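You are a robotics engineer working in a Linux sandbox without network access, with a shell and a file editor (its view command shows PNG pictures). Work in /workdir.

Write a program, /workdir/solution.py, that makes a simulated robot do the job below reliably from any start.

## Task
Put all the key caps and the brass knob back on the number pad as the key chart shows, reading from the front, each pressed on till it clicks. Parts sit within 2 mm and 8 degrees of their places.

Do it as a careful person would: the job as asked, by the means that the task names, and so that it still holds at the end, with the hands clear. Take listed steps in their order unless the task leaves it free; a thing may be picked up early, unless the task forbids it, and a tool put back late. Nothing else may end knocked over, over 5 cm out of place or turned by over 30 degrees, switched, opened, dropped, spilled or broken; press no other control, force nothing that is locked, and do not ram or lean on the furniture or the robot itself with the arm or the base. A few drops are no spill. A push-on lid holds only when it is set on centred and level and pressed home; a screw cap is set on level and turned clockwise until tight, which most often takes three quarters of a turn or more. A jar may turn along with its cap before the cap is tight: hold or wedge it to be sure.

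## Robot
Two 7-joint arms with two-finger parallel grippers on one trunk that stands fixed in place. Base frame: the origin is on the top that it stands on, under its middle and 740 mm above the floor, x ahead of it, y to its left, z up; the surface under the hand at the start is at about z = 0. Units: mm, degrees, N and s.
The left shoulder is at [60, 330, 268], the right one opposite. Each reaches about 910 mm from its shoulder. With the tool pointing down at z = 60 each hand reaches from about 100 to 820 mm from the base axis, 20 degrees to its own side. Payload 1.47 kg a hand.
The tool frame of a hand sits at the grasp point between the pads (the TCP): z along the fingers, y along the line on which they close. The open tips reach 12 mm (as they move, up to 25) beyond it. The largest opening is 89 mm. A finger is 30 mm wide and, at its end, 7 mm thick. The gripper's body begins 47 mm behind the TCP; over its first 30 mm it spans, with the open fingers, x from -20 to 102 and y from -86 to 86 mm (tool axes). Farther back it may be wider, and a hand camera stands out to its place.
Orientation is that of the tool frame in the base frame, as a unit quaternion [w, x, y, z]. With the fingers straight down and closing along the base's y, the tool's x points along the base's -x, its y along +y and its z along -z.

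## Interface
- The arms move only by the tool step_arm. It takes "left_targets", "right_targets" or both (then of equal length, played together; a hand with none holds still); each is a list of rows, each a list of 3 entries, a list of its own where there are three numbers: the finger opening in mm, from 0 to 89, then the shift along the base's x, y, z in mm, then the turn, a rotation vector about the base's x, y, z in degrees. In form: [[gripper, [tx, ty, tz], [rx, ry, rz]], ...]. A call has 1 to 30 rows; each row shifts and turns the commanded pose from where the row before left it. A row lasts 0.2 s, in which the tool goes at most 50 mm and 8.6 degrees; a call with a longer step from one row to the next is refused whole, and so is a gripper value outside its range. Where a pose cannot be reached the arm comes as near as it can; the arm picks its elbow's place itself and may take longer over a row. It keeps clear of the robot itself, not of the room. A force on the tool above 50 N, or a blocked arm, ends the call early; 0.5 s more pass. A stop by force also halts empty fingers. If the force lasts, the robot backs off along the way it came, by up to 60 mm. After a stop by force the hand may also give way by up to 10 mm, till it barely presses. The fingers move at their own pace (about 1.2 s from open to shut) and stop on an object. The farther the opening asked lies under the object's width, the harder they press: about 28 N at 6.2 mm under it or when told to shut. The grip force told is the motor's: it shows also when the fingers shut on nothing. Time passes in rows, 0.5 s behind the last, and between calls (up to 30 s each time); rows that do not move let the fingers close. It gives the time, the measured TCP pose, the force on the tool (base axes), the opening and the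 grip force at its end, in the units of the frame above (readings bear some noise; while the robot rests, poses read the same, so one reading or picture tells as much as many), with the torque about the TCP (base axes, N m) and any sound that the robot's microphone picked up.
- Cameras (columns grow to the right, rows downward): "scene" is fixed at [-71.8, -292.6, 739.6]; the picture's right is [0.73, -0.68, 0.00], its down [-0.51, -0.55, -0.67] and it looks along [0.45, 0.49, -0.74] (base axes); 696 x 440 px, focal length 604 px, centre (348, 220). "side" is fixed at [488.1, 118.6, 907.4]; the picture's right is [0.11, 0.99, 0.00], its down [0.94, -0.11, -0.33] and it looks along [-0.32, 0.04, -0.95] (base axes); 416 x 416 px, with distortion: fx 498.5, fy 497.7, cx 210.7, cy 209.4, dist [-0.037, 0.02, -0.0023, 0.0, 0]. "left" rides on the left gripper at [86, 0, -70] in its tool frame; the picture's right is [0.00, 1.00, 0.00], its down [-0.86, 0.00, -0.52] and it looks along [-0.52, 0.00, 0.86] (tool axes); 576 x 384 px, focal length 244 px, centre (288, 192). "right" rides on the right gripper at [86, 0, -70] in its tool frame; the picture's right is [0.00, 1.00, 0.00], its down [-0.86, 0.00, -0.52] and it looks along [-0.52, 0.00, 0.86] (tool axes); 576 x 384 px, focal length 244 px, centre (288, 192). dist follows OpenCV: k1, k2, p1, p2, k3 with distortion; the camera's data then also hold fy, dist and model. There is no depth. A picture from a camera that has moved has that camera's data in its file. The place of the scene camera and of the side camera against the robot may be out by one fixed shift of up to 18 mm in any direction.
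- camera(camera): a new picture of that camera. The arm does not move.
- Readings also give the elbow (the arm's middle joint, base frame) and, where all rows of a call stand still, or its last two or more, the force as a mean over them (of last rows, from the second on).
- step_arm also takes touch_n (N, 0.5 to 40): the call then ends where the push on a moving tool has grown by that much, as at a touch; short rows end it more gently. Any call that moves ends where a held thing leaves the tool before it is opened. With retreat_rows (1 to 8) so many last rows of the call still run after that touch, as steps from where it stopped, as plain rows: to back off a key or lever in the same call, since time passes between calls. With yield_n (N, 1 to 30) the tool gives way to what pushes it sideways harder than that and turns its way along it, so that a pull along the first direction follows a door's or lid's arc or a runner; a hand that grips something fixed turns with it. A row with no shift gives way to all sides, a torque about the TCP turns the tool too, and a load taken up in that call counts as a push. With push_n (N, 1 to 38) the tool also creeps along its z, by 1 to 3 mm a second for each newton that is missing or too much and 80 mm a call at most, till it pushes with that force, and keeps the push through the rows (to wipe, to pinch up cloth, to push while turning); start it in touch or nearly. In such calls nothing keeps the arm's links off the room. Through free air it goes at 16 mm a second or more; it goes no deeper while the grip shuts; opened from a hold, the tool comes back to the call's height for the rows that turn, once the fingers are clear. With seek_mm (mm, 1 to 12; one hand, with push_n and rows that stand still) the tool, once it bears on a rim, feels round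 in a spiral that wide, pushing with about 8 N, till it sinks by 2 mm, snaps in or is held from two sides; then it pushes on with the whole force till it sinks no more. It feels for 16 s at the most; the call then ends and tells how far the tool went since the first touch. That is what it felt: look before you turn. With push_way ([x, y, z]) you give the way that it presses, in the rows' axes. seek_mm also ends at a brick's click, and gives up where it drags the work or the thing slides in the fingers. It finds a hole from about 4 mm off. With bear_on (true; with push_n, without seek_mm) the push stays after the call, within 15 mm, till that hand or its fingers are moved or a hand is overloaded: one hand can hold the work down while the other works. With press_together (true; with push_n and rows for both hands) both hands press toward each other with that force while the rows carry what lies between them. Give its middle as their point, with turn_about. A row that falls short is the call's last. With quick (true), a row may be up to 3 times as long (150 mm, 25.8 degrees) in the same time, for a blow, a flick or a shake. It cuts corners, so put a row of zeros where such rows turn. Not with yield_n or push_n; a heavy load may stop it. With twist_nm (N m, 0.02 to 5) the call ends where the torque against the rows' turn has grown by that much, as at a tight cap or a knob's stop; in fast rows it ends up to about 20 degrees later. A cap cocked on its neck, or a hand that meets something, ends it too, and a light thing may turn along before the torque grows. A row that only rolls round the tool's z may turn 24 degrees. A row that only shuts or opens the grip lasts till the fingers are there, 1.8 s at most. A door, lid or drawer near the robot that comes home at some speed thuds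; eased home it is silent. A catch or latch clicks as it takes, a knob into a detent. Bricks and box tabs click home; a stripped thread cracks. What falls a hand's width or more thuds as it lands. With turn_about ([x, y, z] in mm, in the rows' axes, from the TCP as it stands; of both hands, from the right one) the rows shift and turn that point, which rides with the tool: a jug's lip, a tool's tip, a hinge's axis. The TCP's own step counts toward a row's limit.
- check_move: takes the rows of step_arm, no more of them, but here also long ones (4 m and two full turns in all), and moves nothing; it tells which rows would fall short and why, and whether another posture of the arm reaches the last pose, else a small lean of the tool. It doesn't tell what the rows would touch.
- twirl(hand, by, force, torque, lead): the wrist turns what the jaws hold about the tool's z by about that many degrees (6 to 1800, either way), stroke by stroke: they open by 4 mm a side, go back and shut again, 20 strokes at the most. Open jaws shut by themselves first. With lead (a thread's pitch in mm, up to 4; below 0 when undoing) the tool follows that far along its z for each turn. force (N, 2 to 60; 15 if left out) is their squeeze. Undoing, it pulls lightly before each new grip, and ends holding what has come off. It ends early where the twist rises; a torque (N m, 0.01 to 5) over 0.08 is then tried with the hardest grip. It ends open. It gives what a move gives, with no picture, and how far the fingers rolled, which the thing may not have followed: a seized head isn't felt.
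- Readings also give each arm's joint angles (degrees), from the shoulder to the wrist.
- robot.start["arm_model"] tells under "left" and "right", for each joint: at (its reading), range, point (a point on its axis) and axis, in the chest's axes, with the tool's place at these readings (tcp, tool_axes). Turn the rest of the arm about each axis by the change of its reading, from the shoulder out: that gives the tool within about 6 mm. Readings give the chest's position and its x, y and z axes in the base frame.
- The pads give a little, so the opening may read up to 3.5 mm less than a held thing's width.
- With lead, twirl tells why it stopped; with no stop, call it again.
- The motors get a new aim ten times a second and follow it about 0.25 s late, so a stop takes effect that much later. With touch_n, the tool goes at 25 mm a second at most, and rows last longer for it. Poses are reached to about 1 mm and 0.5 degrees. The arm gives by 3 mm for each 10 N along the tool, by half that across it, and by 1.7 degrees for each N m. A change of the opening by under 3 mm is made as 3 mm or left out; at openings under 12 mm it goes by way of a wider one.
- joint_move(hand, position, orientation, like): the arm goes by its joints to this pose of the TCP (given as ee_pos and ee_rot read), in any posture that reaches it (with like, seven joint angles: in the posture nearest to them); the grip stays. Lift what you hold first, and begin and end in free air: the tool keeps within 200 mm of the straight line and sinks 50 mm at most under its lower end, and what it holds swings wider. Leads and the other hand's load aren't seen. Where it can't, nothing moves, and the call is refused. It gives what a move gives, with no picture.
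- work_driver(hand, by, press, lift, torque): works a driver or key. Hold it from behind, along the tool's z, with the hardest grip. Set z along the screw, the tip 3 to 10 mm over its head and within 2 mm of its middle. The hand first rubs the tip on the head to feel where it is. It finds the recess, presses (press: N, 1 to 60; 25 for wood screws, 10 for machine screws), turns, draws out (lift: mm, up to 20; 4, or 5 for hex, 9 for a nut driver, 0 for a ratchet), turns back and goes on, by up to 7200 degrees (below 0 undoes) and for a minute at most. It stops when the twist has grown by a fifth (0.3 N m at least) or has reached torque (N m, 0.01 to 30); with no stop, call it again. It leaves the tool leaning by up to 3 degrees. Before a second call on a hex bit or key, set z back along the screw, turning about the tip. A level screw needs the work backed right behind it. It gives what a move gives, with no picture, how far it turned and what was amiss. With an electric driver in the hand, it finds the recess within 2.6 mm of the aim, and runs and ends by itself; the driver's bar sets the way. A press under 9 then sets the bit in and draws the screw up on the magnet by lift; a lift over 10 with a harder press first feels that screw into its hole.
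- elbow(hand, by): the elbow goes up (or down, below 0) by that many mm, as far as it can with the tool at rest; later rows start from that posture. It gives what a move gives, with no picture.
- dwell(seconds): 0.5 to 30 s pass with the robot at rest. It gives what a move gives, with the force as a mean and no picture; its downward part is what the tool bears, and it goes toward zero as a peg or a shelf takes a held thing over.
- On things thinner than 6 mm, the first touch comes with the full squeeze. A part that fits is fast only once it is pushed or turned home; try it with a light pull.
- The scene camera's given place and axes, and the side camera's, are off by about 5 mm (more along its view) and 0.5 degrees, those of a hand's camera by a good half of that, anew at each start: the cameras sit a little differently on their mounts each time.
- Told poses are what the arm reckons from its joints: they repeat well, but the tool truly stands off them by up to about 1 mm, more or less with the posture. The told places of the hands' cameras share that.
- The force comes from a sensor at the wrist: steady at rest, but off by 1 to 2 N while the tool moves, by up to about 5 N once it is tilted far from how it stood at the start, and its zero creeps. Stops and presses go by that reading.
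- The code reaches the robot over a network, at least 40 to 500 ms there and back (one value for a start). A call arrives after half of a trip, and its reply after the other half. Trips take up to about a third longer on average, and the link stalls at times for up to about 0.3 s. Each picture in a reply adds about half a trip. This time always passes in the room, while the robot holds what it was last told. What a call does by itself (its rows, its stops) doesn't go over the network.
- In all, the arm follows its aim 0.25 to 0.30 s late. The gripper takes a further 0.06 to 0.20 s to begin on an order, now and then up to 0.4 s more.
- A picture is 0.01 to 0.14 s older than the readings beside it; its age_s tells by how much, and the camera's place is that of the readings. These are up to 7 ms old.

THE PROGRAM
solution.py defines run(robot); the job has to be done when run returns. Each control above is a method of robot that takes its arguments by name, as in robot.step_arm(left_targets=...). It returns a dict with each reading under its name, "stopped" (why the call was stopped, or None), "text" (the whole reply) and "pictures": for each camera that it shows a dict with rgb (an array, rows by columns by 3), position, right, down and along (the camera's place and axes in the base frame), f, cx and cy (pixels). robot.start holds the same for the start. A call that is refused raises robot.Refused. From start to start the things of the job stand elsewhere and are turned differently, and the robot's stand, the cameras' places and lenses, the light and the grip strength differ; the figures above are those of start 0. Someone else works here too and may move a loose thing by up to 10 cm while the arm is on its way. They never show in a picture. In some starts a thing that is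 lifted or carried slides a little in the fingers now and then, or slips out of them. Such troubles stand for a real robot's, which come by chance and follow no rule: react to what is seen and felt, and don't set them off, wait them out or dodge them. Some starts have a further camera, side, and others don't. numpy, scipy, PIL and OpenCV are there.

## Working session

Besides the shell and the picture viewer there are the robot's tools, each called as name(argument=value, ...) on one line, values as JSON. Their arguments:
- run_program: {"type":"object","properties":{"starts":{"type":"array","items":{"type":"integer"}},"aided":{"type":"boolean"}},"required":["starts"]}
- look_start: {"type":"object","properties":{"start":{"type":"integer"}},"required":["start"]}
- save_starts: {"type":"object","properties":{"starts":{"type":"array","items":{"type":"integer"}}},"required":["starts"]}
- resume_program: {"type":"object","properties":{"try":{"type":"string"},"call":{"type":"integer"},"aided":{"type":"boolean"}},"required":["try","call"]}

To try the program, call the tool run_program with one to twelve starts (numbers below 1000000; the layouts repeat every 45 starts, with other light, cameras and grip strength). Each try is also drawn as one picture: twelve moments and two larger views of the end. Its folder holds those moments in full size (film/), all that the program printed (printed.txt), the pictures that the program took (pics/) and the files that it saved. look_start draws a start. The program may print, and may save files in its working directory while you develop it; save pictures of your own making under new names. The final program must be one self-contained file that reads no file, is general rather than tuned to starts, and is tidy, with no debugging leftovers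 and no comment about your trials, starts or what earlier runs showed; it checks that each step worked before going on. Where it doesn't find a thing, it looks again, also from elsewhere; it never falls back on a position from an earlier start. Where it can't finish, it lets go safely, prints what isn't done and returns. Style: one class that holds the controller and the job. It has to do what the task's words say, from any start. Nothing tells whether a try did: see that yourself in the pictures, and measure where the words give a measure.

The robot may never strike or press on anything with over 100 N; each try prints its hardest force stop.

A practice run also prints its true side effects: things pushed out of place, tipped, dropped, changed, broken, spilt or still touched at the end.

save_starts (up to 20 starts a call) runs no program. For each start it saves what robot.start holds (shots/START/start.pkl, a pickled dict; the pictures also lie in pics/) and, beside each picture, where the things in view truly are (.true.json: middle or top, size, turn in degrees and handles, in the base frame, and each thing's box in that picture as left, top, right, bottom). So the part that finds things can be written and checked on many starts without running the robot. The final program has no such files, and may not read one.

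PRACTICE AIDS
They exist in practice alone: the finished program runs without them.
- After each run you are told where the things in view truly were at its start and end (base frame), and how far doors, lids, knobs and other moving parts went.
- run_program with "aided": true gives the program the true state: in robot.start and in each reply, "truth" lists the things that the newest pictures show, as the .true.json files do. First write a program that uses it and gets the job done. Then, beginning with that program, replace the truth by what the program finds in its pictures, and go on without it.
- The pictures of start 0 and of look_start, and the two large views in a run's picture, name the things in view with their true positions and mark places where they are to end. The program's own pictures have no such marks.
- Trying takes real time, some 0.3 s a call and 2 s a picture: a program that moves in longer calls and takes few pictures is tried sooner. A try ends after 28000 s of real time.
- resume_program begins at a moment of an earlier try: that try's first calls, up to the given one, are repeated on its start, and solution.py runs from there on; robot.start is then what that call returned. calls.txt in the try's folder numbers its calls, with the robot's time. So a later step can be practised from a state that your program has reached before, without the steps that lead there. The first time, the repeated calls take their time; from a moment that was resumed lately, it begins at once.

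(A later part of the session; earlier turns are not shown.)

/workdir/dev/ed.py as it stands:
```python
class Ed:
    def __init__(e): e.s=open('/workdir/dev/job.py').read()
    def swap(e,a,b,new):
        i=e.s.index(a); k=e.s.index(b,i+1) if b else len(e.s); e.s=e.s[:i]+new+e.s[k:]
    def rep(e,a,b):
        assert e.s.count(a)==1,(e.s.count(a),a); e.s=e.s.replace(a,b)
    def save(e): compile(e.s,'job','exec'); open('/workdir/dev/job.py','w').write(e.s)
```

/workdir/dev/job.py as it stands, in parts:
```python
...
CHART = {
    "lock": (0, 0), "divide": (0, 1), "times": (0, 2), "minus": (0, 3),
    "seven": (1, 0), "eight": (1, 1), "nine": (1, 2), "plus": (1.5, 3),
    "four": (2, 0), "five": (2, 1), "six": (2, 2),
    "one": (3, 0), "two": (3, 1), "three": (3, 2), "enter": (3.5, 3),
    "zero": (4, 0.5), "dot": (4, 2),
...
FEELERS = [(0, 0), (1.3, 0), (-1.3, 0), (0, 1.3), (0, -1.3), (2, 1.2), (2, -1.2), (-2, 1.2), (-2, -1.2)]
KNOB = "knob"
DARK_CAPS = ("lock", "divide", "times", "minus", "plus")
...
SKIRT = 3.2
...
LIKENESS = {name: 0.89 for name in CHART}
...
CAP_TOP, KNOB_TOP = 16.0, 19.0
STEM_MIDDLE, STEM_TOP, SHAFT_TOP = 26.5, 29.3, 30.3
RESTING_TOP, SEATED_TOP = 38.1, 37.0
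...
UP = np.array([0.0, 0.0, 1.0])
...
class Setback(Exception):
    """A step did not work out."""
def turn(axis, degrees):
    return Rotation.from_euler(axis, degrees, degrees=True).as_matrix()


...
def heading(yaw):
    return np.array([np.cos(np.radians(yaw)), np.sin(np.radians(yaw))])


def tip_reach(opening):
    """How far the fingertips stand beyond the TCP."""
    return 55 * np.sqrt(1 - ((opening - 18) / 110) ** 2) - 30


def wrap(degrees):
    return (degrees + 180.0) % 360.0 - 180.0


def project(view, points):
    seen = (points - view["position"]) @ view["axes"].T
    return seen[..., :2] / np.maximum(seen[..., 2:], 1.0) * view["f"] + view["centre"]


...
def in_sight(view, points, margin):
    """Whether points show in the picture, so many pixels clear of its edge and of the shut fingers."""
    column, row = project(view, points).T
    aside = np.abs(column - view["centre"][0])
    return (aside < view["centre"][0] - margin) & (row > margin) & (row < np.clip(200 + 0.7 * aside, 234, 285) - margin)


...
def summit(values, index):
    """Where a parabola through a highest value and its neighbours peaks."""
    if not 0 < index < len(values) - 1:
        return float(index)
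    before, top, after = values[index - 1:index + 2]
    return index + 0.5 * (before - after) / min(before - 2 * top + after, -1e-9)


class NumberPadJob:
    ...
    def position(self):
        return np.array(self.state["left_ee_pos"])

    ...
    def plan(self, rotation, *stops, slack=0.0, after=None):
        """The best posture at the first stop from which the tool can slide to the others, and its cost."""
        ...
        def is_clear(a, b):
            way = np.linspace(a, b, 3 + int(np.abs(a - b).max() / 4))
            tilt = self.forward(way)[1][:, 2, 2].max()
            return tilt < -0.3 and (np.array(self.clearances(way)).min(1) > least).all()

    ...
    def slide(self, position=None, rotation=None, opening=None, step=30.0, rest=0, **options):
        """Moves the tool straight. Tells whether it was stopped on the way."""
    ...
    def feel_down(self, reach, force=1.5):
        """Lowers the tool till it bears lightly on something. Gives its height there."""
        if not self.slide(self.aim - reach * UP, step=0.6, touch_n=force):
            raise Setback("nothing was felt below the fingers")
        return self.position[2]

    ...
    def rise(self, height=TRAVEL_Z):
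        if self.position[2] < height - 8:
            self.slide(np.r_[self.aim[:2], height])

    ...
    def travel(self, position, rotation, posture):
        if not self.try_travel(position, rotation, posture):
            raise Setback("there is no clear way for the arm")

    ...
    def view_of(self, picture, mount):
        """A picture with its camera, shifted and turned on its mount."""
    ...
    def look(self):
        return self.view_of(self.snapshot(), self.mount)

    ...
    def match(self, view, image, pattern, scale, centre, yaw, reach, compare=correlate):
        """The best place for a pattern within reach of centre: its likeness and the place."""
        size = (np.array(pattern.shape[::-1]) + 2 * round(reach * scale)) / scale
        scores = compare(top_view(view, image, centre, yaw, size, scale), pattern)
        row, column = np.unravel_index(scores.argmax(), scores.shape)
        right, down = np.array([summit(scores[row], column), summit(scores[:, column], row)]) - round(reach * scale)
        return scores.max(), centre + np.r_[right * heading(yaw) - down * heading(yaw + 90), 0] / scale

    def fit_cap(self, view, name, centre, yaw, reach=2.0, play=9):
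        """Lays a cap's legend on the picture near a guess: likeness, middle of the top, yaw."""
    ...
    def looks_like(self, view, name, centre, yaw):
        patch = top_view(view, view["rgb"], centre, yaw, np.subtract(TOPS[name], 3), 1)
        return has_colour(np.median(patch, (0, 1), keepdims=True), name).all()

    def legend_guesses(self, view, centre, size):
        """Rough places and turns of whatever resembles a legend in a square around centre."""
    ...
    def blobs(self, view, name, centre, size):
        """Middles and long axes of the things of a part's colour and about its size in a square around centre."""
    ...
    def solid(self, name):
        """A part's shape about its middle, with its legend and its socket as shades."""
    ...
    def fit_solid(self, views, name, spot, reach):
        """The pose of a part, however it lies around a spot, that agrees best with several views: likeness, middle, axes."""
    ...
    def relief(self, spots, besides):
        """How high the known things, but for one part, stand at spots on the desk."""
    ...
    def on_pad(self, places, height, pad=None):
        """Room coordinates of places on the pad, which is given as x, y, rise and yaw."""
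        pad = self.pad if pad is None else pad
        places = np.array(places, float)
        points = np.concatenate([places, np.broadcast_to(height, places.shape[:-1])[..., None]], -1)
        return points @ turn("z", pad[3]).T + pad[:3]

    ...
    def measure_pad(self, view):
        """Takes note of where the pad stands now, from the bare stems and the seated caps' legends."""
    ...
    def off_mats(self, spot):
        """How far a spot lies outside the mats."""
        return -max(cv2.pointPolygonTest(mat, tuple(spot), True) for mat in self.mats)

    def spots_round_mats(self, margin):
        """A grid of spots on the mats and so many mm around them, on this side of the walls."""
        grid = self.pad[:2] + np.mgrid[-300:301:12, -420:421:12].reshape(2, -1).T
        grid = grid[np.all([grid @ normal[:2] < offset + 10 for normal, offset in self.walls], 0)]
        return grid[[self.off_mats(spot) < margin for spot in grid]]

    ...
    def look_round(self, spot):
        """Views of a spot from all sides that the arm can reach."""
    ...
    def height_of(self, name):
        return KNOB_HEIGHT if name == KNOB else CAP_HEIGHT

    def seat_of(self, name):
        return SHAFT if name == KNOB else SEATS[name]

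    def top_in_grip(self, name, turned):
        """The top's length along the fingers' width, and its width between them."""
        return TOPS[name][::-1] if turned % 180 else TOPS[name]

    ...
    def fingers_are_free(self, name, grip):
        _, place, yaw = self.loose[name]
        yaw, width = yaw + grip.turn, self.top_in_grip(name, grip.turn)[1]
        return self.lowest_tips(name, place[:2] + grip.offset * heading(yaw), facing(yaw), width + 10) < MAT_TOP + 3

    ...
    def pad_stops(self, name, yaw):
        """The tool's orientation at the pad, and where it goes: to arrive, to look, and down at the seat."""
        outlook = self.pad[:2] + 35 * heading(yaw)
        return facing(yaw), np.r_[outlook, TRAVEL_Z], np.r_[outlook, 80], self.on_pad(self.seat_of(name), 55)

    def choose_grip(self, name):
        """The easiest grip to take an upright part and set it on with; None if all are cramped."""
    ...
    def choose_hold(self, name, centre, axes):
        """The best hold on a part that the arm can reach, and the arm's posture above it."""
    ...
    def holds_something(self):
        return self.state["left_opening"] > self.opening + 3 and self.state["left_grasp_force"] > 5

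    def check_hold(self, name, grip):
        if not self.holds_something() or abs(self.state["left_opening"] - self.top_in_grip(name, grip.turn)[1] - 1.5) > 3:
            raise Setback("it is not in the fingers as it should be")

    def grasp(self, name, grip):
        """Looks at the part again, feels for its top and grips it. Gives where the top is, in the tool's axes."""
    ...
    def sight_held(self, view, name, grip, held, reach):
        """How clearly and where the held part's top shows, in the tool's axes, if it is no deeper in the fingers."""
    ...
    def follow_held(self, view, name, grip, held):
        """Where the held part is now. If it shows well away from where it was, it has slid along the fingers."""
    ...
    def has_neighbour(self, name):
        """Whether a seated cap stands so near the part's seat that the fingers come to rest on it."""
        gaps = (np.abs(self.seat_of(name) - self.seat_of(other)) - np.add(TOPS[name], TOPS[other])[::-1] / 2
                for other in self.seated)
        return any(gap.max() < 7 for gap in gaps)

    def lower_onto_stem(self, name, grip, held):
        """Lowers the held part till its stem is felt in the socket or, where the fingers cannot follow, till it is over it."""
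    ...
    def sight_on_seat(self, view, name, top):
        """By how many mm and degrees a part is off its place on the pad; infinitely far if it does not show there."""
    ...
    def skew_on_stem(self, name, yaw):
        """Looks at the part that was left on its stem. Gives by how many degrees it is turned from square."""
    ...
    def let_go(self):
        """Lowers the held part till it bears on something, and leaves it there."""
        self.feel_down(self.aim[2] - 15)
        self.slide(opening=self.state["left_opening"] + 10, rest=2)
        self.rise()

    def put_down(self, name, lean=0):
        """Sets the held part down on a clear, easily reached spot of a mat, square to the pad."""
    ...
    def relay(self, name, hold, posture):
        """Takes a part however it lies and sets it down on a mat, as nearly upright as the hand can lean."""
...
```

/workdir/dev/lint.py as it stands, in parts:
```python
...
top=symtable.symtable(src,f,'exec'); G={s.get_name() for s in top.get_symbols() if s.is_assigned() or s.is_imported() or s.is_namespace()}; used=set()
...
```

```bash
cd /workdir && grep -n "did not go onto" -B22 runs/031_start69/log.txt | head -60 | cut -c1-110 | sed 's/ q \[.*//'; grep -c "did not go onto" runs/031_*/log.txt; grep -n "did not stay" -B12 runs/031_*/log.txt | cut -c1-130 | sed 's/ q \[.*//' | sed 's/runs.031_start//; s/.log.txt//'
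```

```text
135-117 step_ t 181.3 [373.5, 234.5, 69.5] F [0.6, -0.3, 0.2] op 17.1 23.2
136-118 step_ t 182.2 [372.8, 233.6, 69.6] F [0.4, 0.0, 0.0] op 17.1 22.7
137-119 step_ t 183.0 [372.9, 233.4, 67.1] F [0.4, 0.0, 0.2] op 17.1 23.5
138-120 step_ t 185.1 [373.4, 233.6, 63.7] F [0.4, -0.1, 0.8] op 17.1 22.8
139-   sunk [ 0.2 -0.   4.3] 63.7
140-121 PICTURE 24 lower_onto_stem divide
141-   held 0.96 [-0.3 -0.2]
142-122 step_ t 186.2 [373.5, 234.4, 69.8] F [0.4, 0.0, 0.1] op 17.1 22.8
143-123 step_ t 187.0 [373.0, 233.6, 70.1] F [0.4, 0.0, 0.0] op 17.1 22.7
144-124 step_ t 187.8 [372.5, 234.2, 66.3] F [0.4, 0.1, 0.1] op 17.1 23.2
145-125 step_ t 190.1 [372.9, 234.0, 63.6] F [0.6, 0.1, 0.6] op 17.1 23.2
146-   sunk [0.  0.2 4.2] 63.6
147-126 PICTURE 25 lower_onto_stem divide
148-   held 0.96 [0.1 0.4]
149-127 step_ t 191.1 [372.5, 234.3, 69.7] F [0.3, 0.1, 0.0] op 17.1 23.2
150-128 step_ t 191.9 [373.5, 233.5, 69.7] F [0.5, 0.1, -0.1] op 17.1 23.2
151-129 step_ t 192.8 [373.6, 233.7, 67.7] F [0.4, 0.0, 0.0] op 17.1 22.7
152-130 step_ t 194.8 [373.6, 233.4, 63.8] F [0.6, 0.5, 0.8] op 17.1 23.7
153-   sunk [ 0.6 -0.   4.4] 63.8
154-131 PICTURE 26 lower_onto_stem divide
155-   held 0.97 [0.1 0. ]
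156-132 step_ t 195.9 [372.8, 233.5, 70.0] F [0.5, 0.0, 0.0] op 17.1 23.4
157:divide: it did not go onto its stem
--
528-422 step_ t 602.5 [354.1, 252.0, 69.7] F [0.6, -0.5, 0.1] op 17.1 22.7
529-423 step_ t 603.3 [354.1, 252.1, 69.6] F [0.5, -0.5, 0.2] op 17.1 23.2
530-424 step_ t 604.2 [354.4, 252.2, 66.8] F [0.7, -0.3, 0.2] op 17.1 22.3
531-425 step_ t 606.1 [354.6, 252.0, 64.0] F [1.0, -0.6, 1.2] op 17.1 23.7
532-   sunk [0.5 0.1 5.1] 64.0
533-426 PICTURE 73 lower_onto_stem seven
534-   held 0.93 [-0.  -0.2]
535-427 step_ t 607.2 [354.0, 252.0, 70.0] F [0.8, -0.3, 0.0] op 17.1 23.3
536-428 step_ t 608.0 [354.0, 252.1, 69.9] F [0.7, -0.3, 0.1] op 17.1 23.0
537-429 step_ t 608.8 [354.2, 252.1, 67.3] F [0.5, -0.4, 0.2] op 17.1 23.5
538-430 step_ t 611.0 [354.4, 252.0, 64.1] F [0.6, -0.2, 0.8] op 17.1 23.0
539-   sunk [0.1 0.1 5.2] 64.1
540-431 PICTURE 74 lower_onto_stem seven
541-   held 0.91 [0.2 0.1]
542-432 step_ t 612.0 [354.0, 252.0, 69.7] F [0.6, -0.2, 0.2] op 17.1 23.7
543-433 step_ t 612.8 [354.0, 252.2, 69.5] F [0.7, -0.2, 0.2] op 17.1 23.3
544-434 step_ t 613.7 [354.1, 252.2, 66.4] F [0.6, -0.3, 0.1] op 17.1 23.3
545-435 step_ t 615.9 [354.6, 251.4, 63.9] F [0.5, -0.2, 0.9] op 17.1 22.5
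546-   sunk [ 0.4 -0.4  5. ] 63.9
547-436 PICTURE 75 lower_onto_stem seven
548-   held 0.92 [-0.  -0.1]
549-437 step_ t 616.9 [354.2, 251.8, 69.8] F [0.7, -0.5, 0.3] op 17.1 23.5
550:seven: it did not go onto its stem
--
646-513 step_ t 733.8 [353.4, 233.0, 69.7] F [0.6, -0.4, 0.3] op 17.1 22.8
647-514 step_ t 734.6 [353.5, 233.0, 69.5] F [0.4, -0.4, 0.2] op 17.1 23.1
648-515 step_ t 735.5 [353.9, 233.1, 66.8] F [0.4, -0.3, 0.3] op 17.1 23.3
649-516 step_ t 737.8 [353.6, 233.0, 64.0] F [0.3, -0.2, 0.7] op 17.1 23.1
650-   sunk [-0.4 -0.2  5.3] 64.0
651-517 PICTURE 89 lower_onto_stem eight
652-   held 0.94 [0.3 0.2]
653-518 step_ t 738.8 [353.8, 233.2, 69.7] F [0.5, -0.4, 0.1] op 17.1 23.4
654-519 step_ t 739.6 [353.8, 233.2, 69.5] F [0.5, -0.4, 0.0] op 17.1 23.3
655-520 step_ t 740.5 [354.0, 233.0, 66.9] F [0.4, -0.4, 0.1] op 17.1 23.5
656-521 step_ t 742.7 [353.9, 233.0, 63.9] F [0.5, -0.4, 0.8] op 17.1 23.3
657-   sunk [0.1 0.1 5.2] 63.9
runs/031_start50/log.txt:0
runs/031_start63/log.txt:0
runs/031_start64/log.txt:0
runs/031_start68/log.txt:0
runs/031_start69/log.txt:9
runs/031_start70/log.txt:0
runs/031_start72/log.txt:0
runs/031_start80/log.txt:0
runs/031_start81/log.txt:0
runs/031_start86/log.txt:0
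runs/031_start87/log.txt:0
runs/031_start88/log.txt:0
50-794-637 step_ t 1188.2 [341.9, 214.8, 67.8] F [0.8, -0.4, -0.7] op 17.2 23.1
50-795-638 step_ t 1189.4 [342.0, 214.7, 67.7] F [0.7, -0.5, -0.8] op 17.2 22.8
50-796-639 step_ t 1190.6 [342.0, 214.7, 67.7] F [0.7, -0.4, -0.6] op 17.2 23.3
50-797-640 step_ t 1194.0 [342.2, 214.8, 61.9] F [1.5, -0.5, -0.4] op 17.2 23.2
50-798-   sunk [1.  0.3 3. ] 61.9
50-799-641 PICTURE 99 lower_onto_stem lock
50-800-   held 0.88 [-0.1 -0.1]
50-801-642 step_ t 1196.4 [342.3, 214.8, 62.0] F [1.0, -0.6, 0.6] op 23.2 0.0
50-802-643 step_ t 1197.6 [341.9, 214.8, 75.9] F [0.9, -0.5, -0.5] op 23.2 0.0
50-803-644 step_ t 1199.2 [343.3, 189.4, 76.5] F [0.8, -0.6, -0.7] op 0.0 20.9
50-804-645 PICTURE 100 skew_on_stem lock
50-805-   sits lock 0.53 [-2.7  3.4] -4.3
50:806:lock: it did not stay on its stem
--
69-1138-   held 0.95 [ 0.3 -0. ]
69-1139-904 step_ t 1284.2 [353.8, 214.1, 80.6] F [-0.1, -0.5, -0.3] op 17.1 22.8
69-1140-905 step_ t 1285.4 [353.5, 214.4, 67.5] F [0.5, -0.4, -0.1] op 17.1 23.6
69-1141-906 step_ t 1287.9 [353.6, 214.3, 62.6] F [0.3, -0.7, 0.4] op 17.1 23.0
69-1142-   sunk [-0.1 -0.1  3.7] 62.6
69-1143-907 PICTURE 161 lower_onto_stem nine
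69-1144-   held 0.94 [ 0.  -0.2]
69-1145-908 step_ t 1289.8 [353.6, 214.4, 62.6] F [0.4, -0.5, -0.3] op 23.1 0.1
69-1146-909 step_ t 1290.7 [353.8, 214.3, 75.9] F [0.4, -0.5, -0.3] op 23.1 0.1
69-1147-910 step_ t 1292.0 [353.7, 188.9, 75.7] F [0.3, -0.3, -0.3] op 0.0 20.0
69-1148-911 PICTURE 162 skew_on_stem nine
69-1149-   sits nine 0.51 [-5.  -2.4] -12.0
69:1150:nine: it did not stay on its stem
```

```bash
cd /workdir/dev && cp job.py job_v6.py && cat > /tmp/e.py <<'E'
import sys; sys.path.insert(0,'/workdir/dev')
from ed import Ed
e=Ed()
e.rep("(3, 58, [(52, 55, 293), (-25, 50, 400),","(3, 58, [(52, 77, 293), (-25, 64, 400),")
e.rep('''        grid = spot + np.mgrid[-reach:reach:2, -reach:reach:2].reshape(2, -1).T
        floor = cv2.erode(self.relief(grid, name).reshape(reach, reach), np.ones((2, 2)))
''','''        span = reach + 20
        grid = spot + np.mgrid[-span:span:2, -span:span:2].reshape(2, -1).T
        floor = cv2.erode(self.relief(grid, name).reshape(span, span), np.ones((2, 2)))
''')
e.rep(".clip(0, reach - 1).T)].T",".clip(0, span - 1).T)].T")
e.rep('''for height in (6, 8, 10, 12, 18)])
''','''for height in (6, 8, 10, 12, 18)])
        cells = cells[np.abs(cells[:, :2] - spot).max(1) < reach]
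''')
e.swap("    def seek(self, name):","    # ---------------------------------------------------------------- choosing a grip",'''    def examine(self, name, spot, reach):
        """Looks round a spot and fits a part's shape to what shows, roughly and then closely: likeness, middle, axes."""
        views = self.look_round(spot)
        rough = self.fit_solid(views, name, spot, reach)
        if rough[0] < 0:
            return rough
        return max(rough, self.fit_solid(views, name, rough[1][:2], 8), key=lambda fit: fit[0])

    def seek(self, name):
        """Looks for a part, upright or fallen, ever farther from where it was last: its middle and axes, or None."""
        self.loose = {other: (0.0, place, yaw) for other, (_, place, yaw) in self.loose.items() if other != name}
        self.fallen.pop(name, None)
        near, enough = self.last_seen.get(name, self.pad)[:2], 0.12 if name == KNOB else 0.2
        spots = sorted(self.spots_round_mats(100), key=lambda spot: np.linalg.norm(spot - near) + self.off_mats(spot))
        spots.insert(0, near)
        best, pose = enough - 0.07, None
        while spots and best < enough:
            spot = spots[0]
            spots = [other for other in spots if np.linalg.norm(other - spot) > 115]
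            score, centre, axes = self.examine(name, spot, 110)
            if score > enough - 0.08 and np.linalg.norm(centre[:2] - spot) > (35 if score > 0.35 else 12):
                score, centre, axes = self.examine(name, centre[:2], 24)
            print("  ", name, "sought", spot.round(), round(score, 2), score > 0 and (centre.round(1).tolist(), axes[:, 2].round(2).tolist()), name in self.loose)
            if name in self.loose:
                _, place, yaw = self.loose[name]
                if score < enough or axes[2, 2] > 0.985 or np.linalg.norm(centre[:2] - place[:2]) > 12:
                    return place - self.height_of(name) / 2 * UP, turn("z", yaw)
                del self.loose[name]
            if score > enough or score > best and self.is_over_pad(centre):
                best, pose = score, (centre, axes)
        if pose:
            self.last_seen[name], self.fallen[name] = pose[0], pose[0] + self.solid(name).corners @ pose[1].T
        return pose

''')
e.rep('''            on_pad = (np.abs((place - self.pad[:3]) @ turn("z", self.pad[3]))[:2] < (80, 55)).all()
            if name in self.seated or on_pad:
''','''            if name in self.seated or self.is_over_pad(place):
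''')
e.rep('''    def match_stems(self, view):''','''    def is_over_pad(self, point):
        return (np.abs((point - self.pad[:3]) @ turn("z", self.pad[3]))[:2] < (80, 55)).all()

    def match_stems(self, view):''')
e.swap("    def lower_onto_stem(","    def sight_on_seat(",'''    def lower_onto_stem(self, name, grip, held):
        """Lowers the held part till its stem is felt in the socket or, between seated caps, till it is just over it."""
        perch = self.on_pad(self.seat_of(name), (SHAFT_TOP if name == KNOB else STEM_TOP) + self.height_of(name))
        hemmed_in = name != KNOB and self.has_neighbour(name)
        force, enough = (6.0, 2.6) if name == KNOB else (2.2, 1.4)
        drift = np.zeros(3)
        for shift in [(0, 0)] * 6 if hemmed_in else FEELERS:
            landing = perch + self.rotation @ (np.r_[shift, 0] - held) - drift
            hover = max(landing[2], hemmed_in * (SEATED_TOP + tip_reach(self.state["left_opening"]))) + 5
            self.slide(np.r_[landing[:2], self.aim[2]])
            self.slide(np.r_[landing[:2], hover], touch_n=4)
            self.feel_down(15, force)
            print("   sunk", np.round(self.position + self.rotation @ held - perch, 1), round(self.position[2], 1))
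            if (self.position + self.rotation @ held - perch)[2] < -enough:
                return
            held = self.follow_held(self.look(), name, grip, held)
            miss = self.position + self.rotation @ held - perch
            on_neighbours = hemmed_in and self.position[2] < hover - 2
            if miss[2] < -enough or on_neighbours and np.linalg.norm(miss[:2]) < 0.8:
                return
            drift[:2] = 0.7 * hemmed_in * (self.position - landing)[:2]
            self.slide(np.r_[self.aim[:2], self.position[2] + 6])
        raise Setback("it did not go onto its stem")

''')
e.swap("    def skew_on_stem(","    def let_go(",'''    def skew_on_stem(self, name):
        """Looks at the part that was left on its stem. Gives by how many degrees it is turned from square."""
        self.rise(76)
        self.slide(self.on_pad(self.seat_of(name), 76) - 25 * self.aim_rot[:, 0], opening=0, rest=2)
        offset, skew = self.sight_on_seat(self.look(), name, RESTING_TOP)
        if offset > 3 and not self.clicks:
            raise Setback("it did not stay on its stem")
        return skew

    def press_home(self, name):
        """Turns the part on its stem square under the shut fingers and presses on it, ever harder, till it clicks."""
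        skew = self.skew_on_stem(name)
        touch = self.on_pad(self.seat_of(name), RESTING_TOP + tip_reach(0))
        self.slide(np.r_[touch[:2], self.aim[2]])
        self.slide(touch + 2.5 * UP, touch_n=5)
        if abs(skew) > 4.5 and not self.clicks:
            self.feel_down(8)
            self.slide(rotation=turn("z", -skew) @ self.aim_rot, rest=2)
        for depth in (10, 13, 16, 19) if name == KNOB else (5, 8, 11, 14, 17):
            spare = np.clip(HARDEST_PRESS - self.state["left_wrist_force"][2], 1, HARDEST_PRESS)
            at_limit = self.slide(touch - depth * UP, step=0.45, touch_n=float(spare))
            print("   press", depth, round(touch[2] - self.position[2], 2), self.clicks, self.state["left_wrist_force"][2])
            if self.clicks:
                self.seated.add(name)
                self.fallen.pop(name, None)
                return
            if at_limit:
                break
        raise Setback("it did not click")

    def go_to_pad(self, name, yaws):
        """Brings the tool over the pad, at that of the yaws from which a part's seat is reached best."""
        ways = [(*self.plan(*self.pad_stops(name, yaw)), yaw) for yaw in yaws]
        _, posture, yaw = min(ways, key=lambda way: way[0])
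        rotation, above, outlook, _ = self.pad_stops(name, yaw)
        self.travel(above, rotation, posture)
        self.slide(outlook)
        self.clicks = 0

    def set_on(self, name, grip, held):
        """Carries the gripped part to the pad and leaves it on its stem."""
        score, seen = self.sight_held(self.look(), name, grip, held, 3)
        print("   held", round(score, 2), np.round(seen - held, 1)[:2])
        if score < LIKENESS[name] - 0.17:
            raise Setback("it does not show in the fingers as it should")
        self.go_to_pad(name, [grip.seat_yaw])
        self.check_hold(name, grip)
        view = self.look()
        self.measure_pad(view)
        self.lower_onto_stem(name, grip, self.follow_held(view, name, grip, seen))
        self.slide(opening=self.state["left_opening"] + 6, rest=2)

    def rests_on_stem(self, name, centre, axes):
        """Whether a part in that pose sits on its own stem, the right way round."""
        square = name == KNOB or axes[:2, 0] @ heading(self.pad[3] - 90) > 0.95
        seat = self.on_pad(self.seat_of(name), RESTING_TOP - self.height_of(name) / 2)
        return square and axes[2, 2] > 0.97 and np.linalg.norm(centre - seat) < 3

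''')
e.rep('''        if not self.holds_something():
            raise Setback("the fingers shut on nothing")
''','''        if not self.holds_something():
            self.slide(opening=hold.opening, rest=2)
            raise Setback("the fingers shut on nothing")
''')
e.swap("    def refit(self, name, may_move_it):","    # ---------------------------------------------------------------- the job",'''    @contextmanager
    def attempt(self, name, *manner):
        """Counts a setback against that manner of handling the part, and leaves the hand empty whatever happens."""
        try:
            yield
        except Setback as setback:
            print(f"{name}: {setback}")
            self.failures[(name, *manner)] += 1
            if self.holds_something():
                self.put_down(name)
        finally:
            self.last_seen[name] = self.position + self.rotation[:, 2] * tip_reach(0)
            if self.holds_something():
                self.let_go()

    def refit(self, name, may_move_it):
        """One attempt at a part. Tells whether another is worth making now."""
        grip = name in self.loose and self.choose_grip(name)
        pose = not grip and (may_move_it or name not in self.loose) and self.seek(name)
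        if pose and name in self.loose:
            grip = self.choose_grip(name)
        if grip:
            with self.attempt(name, grip.turn):
                self.set_on(name, grip, self.grasp(name, grip))
                self.press_home(name)
        elif pose and self.rests_on_stem(name, *pose) and self.failures[name, "as it rests"] < 2:
            with self.attempt(name, "as it rests"):
                self.go_to_pad(name, self.pad[3] + np.arange(0, 360, 90))
                self.press_home(name)
        elif pose and (way := self.choose_hold(name, *pose)):
            hold, posture = way
            with self.attempt(name, round(hold.yaw % 360 / 45), hold.lean):
                self.relay(name, hold, posture)
        else:
            return False
        return True

''')
e.rep("from itertools import product","from contextlib import contextmanager\nfrom itertools import product")
e.rep("TRAVEL_Z = 105.0\nTRAVEL_FLOOR = 58.0\n","TRAVEL_Z = 105.0\nTRAVEL_FLOOR = 58.0\n# Most force on a part that has not clicked yet, in N.\nHARDEST_PRESS = 39.0\n")
e.save()
E
python /tmp/e.py && python lint.py; cat drv_rec.py; cat t_all.py t_all2.py; grep -n "^.\{121,\}" job.py | grep -v 'print(" ' | cut -c1-200
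```

```text
undefined attrs set() unused {'run'}
undefined set() unused {'PITCH', 'run'}
lines 1509 long [702, 711, 948, 957, 1062, 1193, 1206]
import sys,pickle
sys.path.insert(0,'/workdir/dev')
from job import *
from harness import Spy,quiet
def run(robot):
    spy=Spy(robot); j=spy.job=NumberPadJob(spy); quiet(spy); pickle.dump(robot.start,open('start.pkl','wb'))
    rng=np.random.default_rng(int(abs(robot.start['left_ee_pos'][0])*10+robot.start['pictures']['left']['rgb'].sum()))
    def attempts(name):
        for k in range(7):
            if spy.last['t']>1500: return k
            try:
                if name in j.seated or not j.refit(name,True): return k
            except Setback as e: print(name,'!',e)
        return 7
    try:
        j.get_ready(); print('found',len(j.loose))
        names=[n for n in ORDER if n in j.loose]
        w=np.array([3 if n in ('zero','plus','enter',KNOB) else 1 for n in names])
        for name in rng.choice(names,len(names),False,w/w.sum()):
            name=str(name)
            if spy.last['t']>1000: break
            try:
                grip=name in j.loose and j.choose_grip(name)
                if not grip: continue
                j.grasp(name,grip); j.rise()
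                rotation,above,outlook,low=j.pad_stops(name,grip.seat_yaw)
                above=above+np.r_[rng.uniform(-30,30),rng.uniform(-50,50),0]-np.r_[35*heading(grip.seat_yaw),0]
                j.travel(above,rotation,j.plan(rotation,above)[1])
                j.slide(above-UP*rng.choice([0,28])); j.slide(opening=j.state['left_opening']+8,rest=3)
                j.last_seen[name]=j.position
                j.look(); t=[t for t in spy.shots[-1]['truth'] if t['name'].startswith(name) or name==KNOB and 'knob' in t['name']]
                print(f'[{spy.n}] DROP',name,t and (((t[0]['centre']-j.pad[:3])@turn('z',j.pad[3])).round().tolist(),t[0]['tilt']))
                k=attempts(name); print('  ->',k,'attempts',name in j.seated)
            except Setback as e:
                print(name,e)
                if j.holds_something(): j.slide(opening=45,rest=2)
    finally: spy.save()
from seeks import *
from est import setup
cv2.setNumThreads(1)
C=seeks('030'); F=cases()
for c in F:
    if len(c['pics'])>1: setup(c); c['spot']=np.array(c['t']['centre'][:2])+(20,-10); C.append(c)
out=[]; seen=set()
for k,c in enumerate(C):
    key=(c['run'],c['name'],tuple((c['spot']/5).round()),c['t'] and tuple(np.round(np.array(c['t']['centre'])/4)))
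    if key in seen or c['name']=='zero': continue
    seen.add(key)
    if len(seen)%2!=int(sys.argv[1]): continue
    j=c['j']; views=[j.view_of(p,j.mount) for p in c['pics']]
    sc,p,R=j.fit_solid(views,c['name'],c['spot'],110); t=c['t']
    near=p is not None and min([(np.linalg.norm(p-u['centre']),n) for n,u in c['T'].items()] or [(99,'')])
    out.append(dict(k=k,run=c['run'],name=c['name'],sc=sc,p=p,R=R,t=t,d=t and np.linalg.norm(t['centre'][:2]-c['spot']),near=near,floor=p is not None and float(j.relief(p[:2],c['name'])),off=p is not None and np.linalg.norm(p[:2]-c['spot'])))
pickle.dump(out,open(f'/tmp/all{sys.argv[1]}.pkl','wb'))
import pickle,numpy as np
O=sorted(pickle.load(open('/tmp/all0.pkl','rb'))+pickle.load(open('/tmp/all1.pkl','rb')),key=lambda o:o['k'])
good=[];
for o in O:
    ok=o['t'] and o['p'] is not None and np.linalg.norm(o['p']-o['t']['centre'])<3 and abs(np.degrees(np.arccos(o['R'][2,2]))-o['t']['tilt'])<12
    if ok: good.append((round(float(o['sc']),2),o['k'],o['name'],o['floor'],round(o['d'])))
    elif o['sc']>0.08 or (o['t'] and o['d']<100): print(o['k'],o['run'][4:],o['name'],'%.2f'%o['sc'],'true d',o['d'] and round(o['d']),o['t'] and o['t']['tilt'],'near',o['near'] and (round(o['near'][0]),o['near'][1][:5]),'floor',o['floor'],'off',round(o['off']),o['p'] is not None and round(o['p'][2]))
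print(len(good),sorted(good)[:16])
352:        """Postures that lead to the goal in straight joint moves, clear of the room and so many mm clear of the robot."""
377:                ways = [next((way for way in tree[:1] + tree[:0:-1][:3] if is_clear(way[-1], via)), None) for tree in trees]
549:        """Finds the two mats, the wall beside them and the key chart that leans behind them. Tells whether they show."""
602:            face, ink, around = {"enter": (1, 0.6, 0.75)}.get(name, (0.3, 1, 0.3) if name in DARK_CAPS else (1, 0.15, 0.65))
629:            scores = [self.match(view, view["grey"], rim, 4, centre, yaw + by, reach)[0] for by in range(-play, play + 1, 3)]
641:        fits = (self.match(view, view["grey"], pattern, 4, centre, yaw, reach, correlate_shaded) for pattern in patterns)
702:        fits = [(*self.fit_cap(view, name, place, yaw), name) for name, place, yaw in self.legend_guesses(view, centre, size)]
704:            fits += [(*self.fit_cap(view, "enter", place + 6.3 * UP, axis + side, 2.8, 15), "enter") for side in (-90, 90)]
711:            if score > LIKENESS[name] and clear and not taken and name not in parts and self.looks_like(view, name, place, yaw):
803:        """The pose of a part, however it lies around a spot, that agrees best with several views: likeness, middle, axes."""
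849:            centres, turns = centres[parents] + noise[0], Rotation.from_rotvec(noise[1] / 10).as_matrix() @ turns[parents]
948:            return np.concatenate([(project(self.view_of(picture, guess[:6]), self.on_pad(places, STEM_MIDDLE, pad)) - spots).ravel()
1041:        """Looks round a spot and fits a part's shape to what shows, roughly and then closely: likeness, middle, axes."""
1128:        """The holds on a part for which the fingers have room, each with a cost: slight, or far from setting it upright."""
1133:            yaws = np.arange(0, 180, 30) if abs(axes[2, 2]) > 0.95 else [np.degrees(np.arctan2(axes[0, 2], -axes[1, 2]))]
1147:            cost += 3 * line[2] ** 2 + abs(lean) / 50 + opening / 50 + 2 * self.failures[name, round(yaw % 360 / 45), lean]
1178:        if not self.holds_something() or abs(self.state["left_opening"] - self.top_in_grip(name, grip.turn)[1] - 1.5) > 3:
1193:        if np.linalg.norm(place - expected) > 8 or abs(wrap(yaw - expected_yaw)) > 15 or not self.fingers_are_free(name, grip):
```

```bash
cd /workdir/dev && cat > /tmp/e.py <<'E'
import sys; sys.path.insert(0,'/workdir/dev')
from ed import Ed
e=Ed()
e.rep('"""Postures that lead to the goal in straight joint moves, clear of the room and so many mm clear of the robot."""',
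      '"""Postures that lead to the goal in straight joint moves, clear of the room and so many mm off the robot."""')
e.rep('''                ways = [next((way for way in tree[:1] + tree[:0:-1][:3] if is_clear(way[-1], via)), None) for tree in trees]
''','''                branches = (tree[:1] + tree[:0:-1][:3] for tree in trees)
                ways = [next((way for way in ways if is_clear(way[-1], via)), None) for ways in branches]
''')
e.rep('"""Finds the two mats, the wall beside them and the key chart that leans behind them. Tells whether they show."""',
      '"""Finds the two mats, the wall beside them and the key chart that leans behind them; tells if they show."""')
e.rep('''            face, ink, around = {"enter": (1, 0.6, 0.75)}.get(name, (0.3, 1, 0.3) if name in DARK_CAPS else (1, 0.15, 0.65))
''','''            face, ink, around = SHADES[name]
''')
e.rep('''# Least likeness to its pattern''','''# A cap's shades of grey: its top, its legend and what surrounds the top.
SHADES = {name: (0.3, 1, 0.3) if name in DARK_CAPS else (1, 0.15, 0.65) for name in CHART}
SHADES["enter"] = (1, 0.6, 0.75)
# Least likeness to its pattern''')
e.rep('''            scores = [self.match(view, view["grey"], rim, 4, centre, yaw + by, reach)[0] for by in range(-play, play + 1, 3)]
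            yaw = yaw - play + 3 * summit(scores, int(np.argmax(scores)))
''','''            yaws = yaw + np.arange(-play, play + 1, 3)
            scores = [self.match(view, view["grey"], rim, 4, centre, angle, reach)[0] for angle in yaws]
            yaw = yaws[0] + 3 * summit(scores, int(np.argmax(scores)))
''')
e.rep('''        fits = (self.match(view, view["grey"], pattern, 4, centre, yaw, reach, correlate_shaded) for pattern in patterns)
''','''        fits = (self.match(view, view["grey"], each, 4, centre, yaw, reach, correlate_shaded) for each in patterns)
''')
e.swap('''        centre = np.r_[spot, CAP_TOP]
        fits = [''','''        for place, _ in self.blobs(view, KNOB''','''        centre, fits = np.r_[spot, CAP_TOP], []
        for name, place, yaw in self.legend_guesses(view, centre, size):
            fits.append((*self.fit_cap(view, name, place, yaw), name))
        for (place, axis), side in product(self.blobs(view, "enter", centre - 6.3 * UP, size), (-90, 90)):
            fits.append((*self.fit_cap(view, "enter", place + 6.3 * UP, axis + side, 2.8, 15), "enter"))
''')
e.rep('''            clear = in_sight(view, place, 22)
            taken = any(np.linalg.norm(place - other) < 14 for _, other, _ in parts.values())
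            if score > LIKENESS[name] and clear and not taken and name not in parts and self.looks_like(view, name, place, yaw):
''','''            clear = score > LIKENESS[name] and in_sight(view, place, 22)
            taken = name in parts or any(np.linalg.norm(place - other) < 14 for _, other, _ in parts.values())
            if clear and not taken and self.looks_like(view, name, place, yaw):
''')
e.rep('"""The pose of a part, however it lies around a spot, that agrees best with several views: likeness, middle, axes."""',
      '"""The pose of a part around a spot that agrees best with several views: likeness, middle, axes."""')
e.rep('''            noise = random.normal(0, 1, (2, len(parents), 3)) * spreads[:, None]
            centres, turns = centres[parents] + noise[0], Rotation.from_rotvec(noise[1] / 10).as_matrix() @ turns[parents]
''','''            shifts, swings = random.normal(0, 1, (2, len(parents), 3)) * spreads[:, None]
            centres, turns = centres[parents] + shifts, Rotation.from_rotvec(swings / 10).as_matrix() @ turns[parents]
''')
e.swap('''            pad = np.r_[guess[6:8], rise, guess[8]]
''','''        fit = least_squares(misfit, np.r_[self.mount''','''            mount, pad = guess[:6], np.r_[guess[6:8], rise, guess[8]]
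            misses = [project(self.view_of(picture, mount), self.on_pad(places, STEM_MIDDLE, pad)) - spots
                      for picture, spots, places in sights]
            return np.r_[np.vstack(misses).ravel(), mount[:3] / 5, mount[3:] * 2]

''')
e.rep('"""Looks round a spot and fits a part\'s shape to what shows, roughly and then closely: likeness, middle, axes."""',
      '"""Looks round a spot and fits a part\'s shape there, roughly and then closely: likeness, middle, axes."""')
e.rep('"""The holds on a part for which the fingers have room, each with a cost: slight, or far from setting it upright."""',
      '"""The holds for which the fingers have room, with a cost where they are slight or leave the part fallen."""')
e.rep('''            yaws = np.arange(0, 180, 30) if abs(axes[2, 2]) > 0.95 else [np.degrees(np.arctan2(axes[0, 2], -axes[1, 2]))]
''','''            x, y, z = axes[:, 2]
            yaws = np.arange(0, 180, 30) if abs(z) > 0.95 else [np.degrees(np.arctan2(x, -y))]
''')
e.rep('''            cost += 3 * line[2] ** 2 + abs(lean) / 50 + opening / 50 + 2 * self.failures[name, round(yaw % 360 / 45), lean]
''','''            cost += 3 * line[2] ** 2 + abs(lean) / 50 + opening / 50
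            cost += 2 * self.failures[name, round(yaw % 360 / 45), lean]
''')
e.rep('''        if not self.holds_something() or abs(self.state["left_opening"] - self.top_in_grip(name, grip.turn)[1] - 1.5) > 3:
''','''        width = self.top_in_grip(name, grip.turn)[1] + SKIRT / 2
        if not self.holds_something() or abs(self.state["left_opening"] - width) > 3:
''')
e.rep('''        if np.linalg.norm(place - expected) > 8 or abs(wrap(yaw - expected_yaw)) > 15 or not self.fingers_are_free(name, grip):
''','''        moved = np.linalg.norm(place - expected) > 8 or abs(wrap(yaw - expected_yaw)) > 15
        if moved or not self.fingers_are_free(name, grip):
''')
e.save()
E
python /tmp/e.py && python lint.py; grep -n "^.\{121,\}" job.py | grep -v 'print(" ' | cut -c1-200
sed -i 's/        j.get_ready(); print/        j.park_right_arm(); j.get_ready(); print/; s/^    finally: spy.save()/        j.withdraw()\n    finally: spy.save()/' drv_rec.py; tail -5 drv_rec.py; cp driver.py ../solution.py; cat ends.py
```

```text
undefined attrs set() unused {'run'}
undefined set() unused {'PITCH', 'run'}
lines 1520 long [964, 1069, 1217]
            except Setback as e:
                print(name,e)
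                if j.holds_something(): j.slide(opening=45,rest=2)
        j.withdraw()
    finally: spy.save()
import sys,glob,pickle,numpy as np
sys.path.insert(0,'/workdir/dev')
from job import *
for d in sorted(glob.glob(f'/workdir/runs/{sys.argv[1]}*')):
    S=pickle.load(open(d+'/shots.pkl','rb')); T={t['name']:t for s in S[-3:] for t in s['truth'] or []}
    P=np.array([T[n+' key cap']['centre'][:2] for n in SEATS if n+' key cap' in T]); Q=np.array([SEATS[n] for n in SEATS if n+' key cap' in T])
    p,q=(P-P.mean(0))@[1,1j],(Q-Q.mean(0))@[1,1j]; yaw=np.degrees(np.angle((p*q.conj()).sum())); res=np.abs(p-q*np.exp(1j*np.radians(yaw)))
    print(d[-7:],'res',res.max().round(1),'z',np.median([t['centre'][2] for t in T.values()]),[(n[:5],t['centre'][2],t['tilt'],round(wrap(t['yaw']-yaw+90)) if 'cap' in n else '') for n,t in T.items() if t['centre'][2]>31.3 or t['tilt']>2 or 'cap' in n and abs(wrap(t['yaw']-yaw+90))>3])
```

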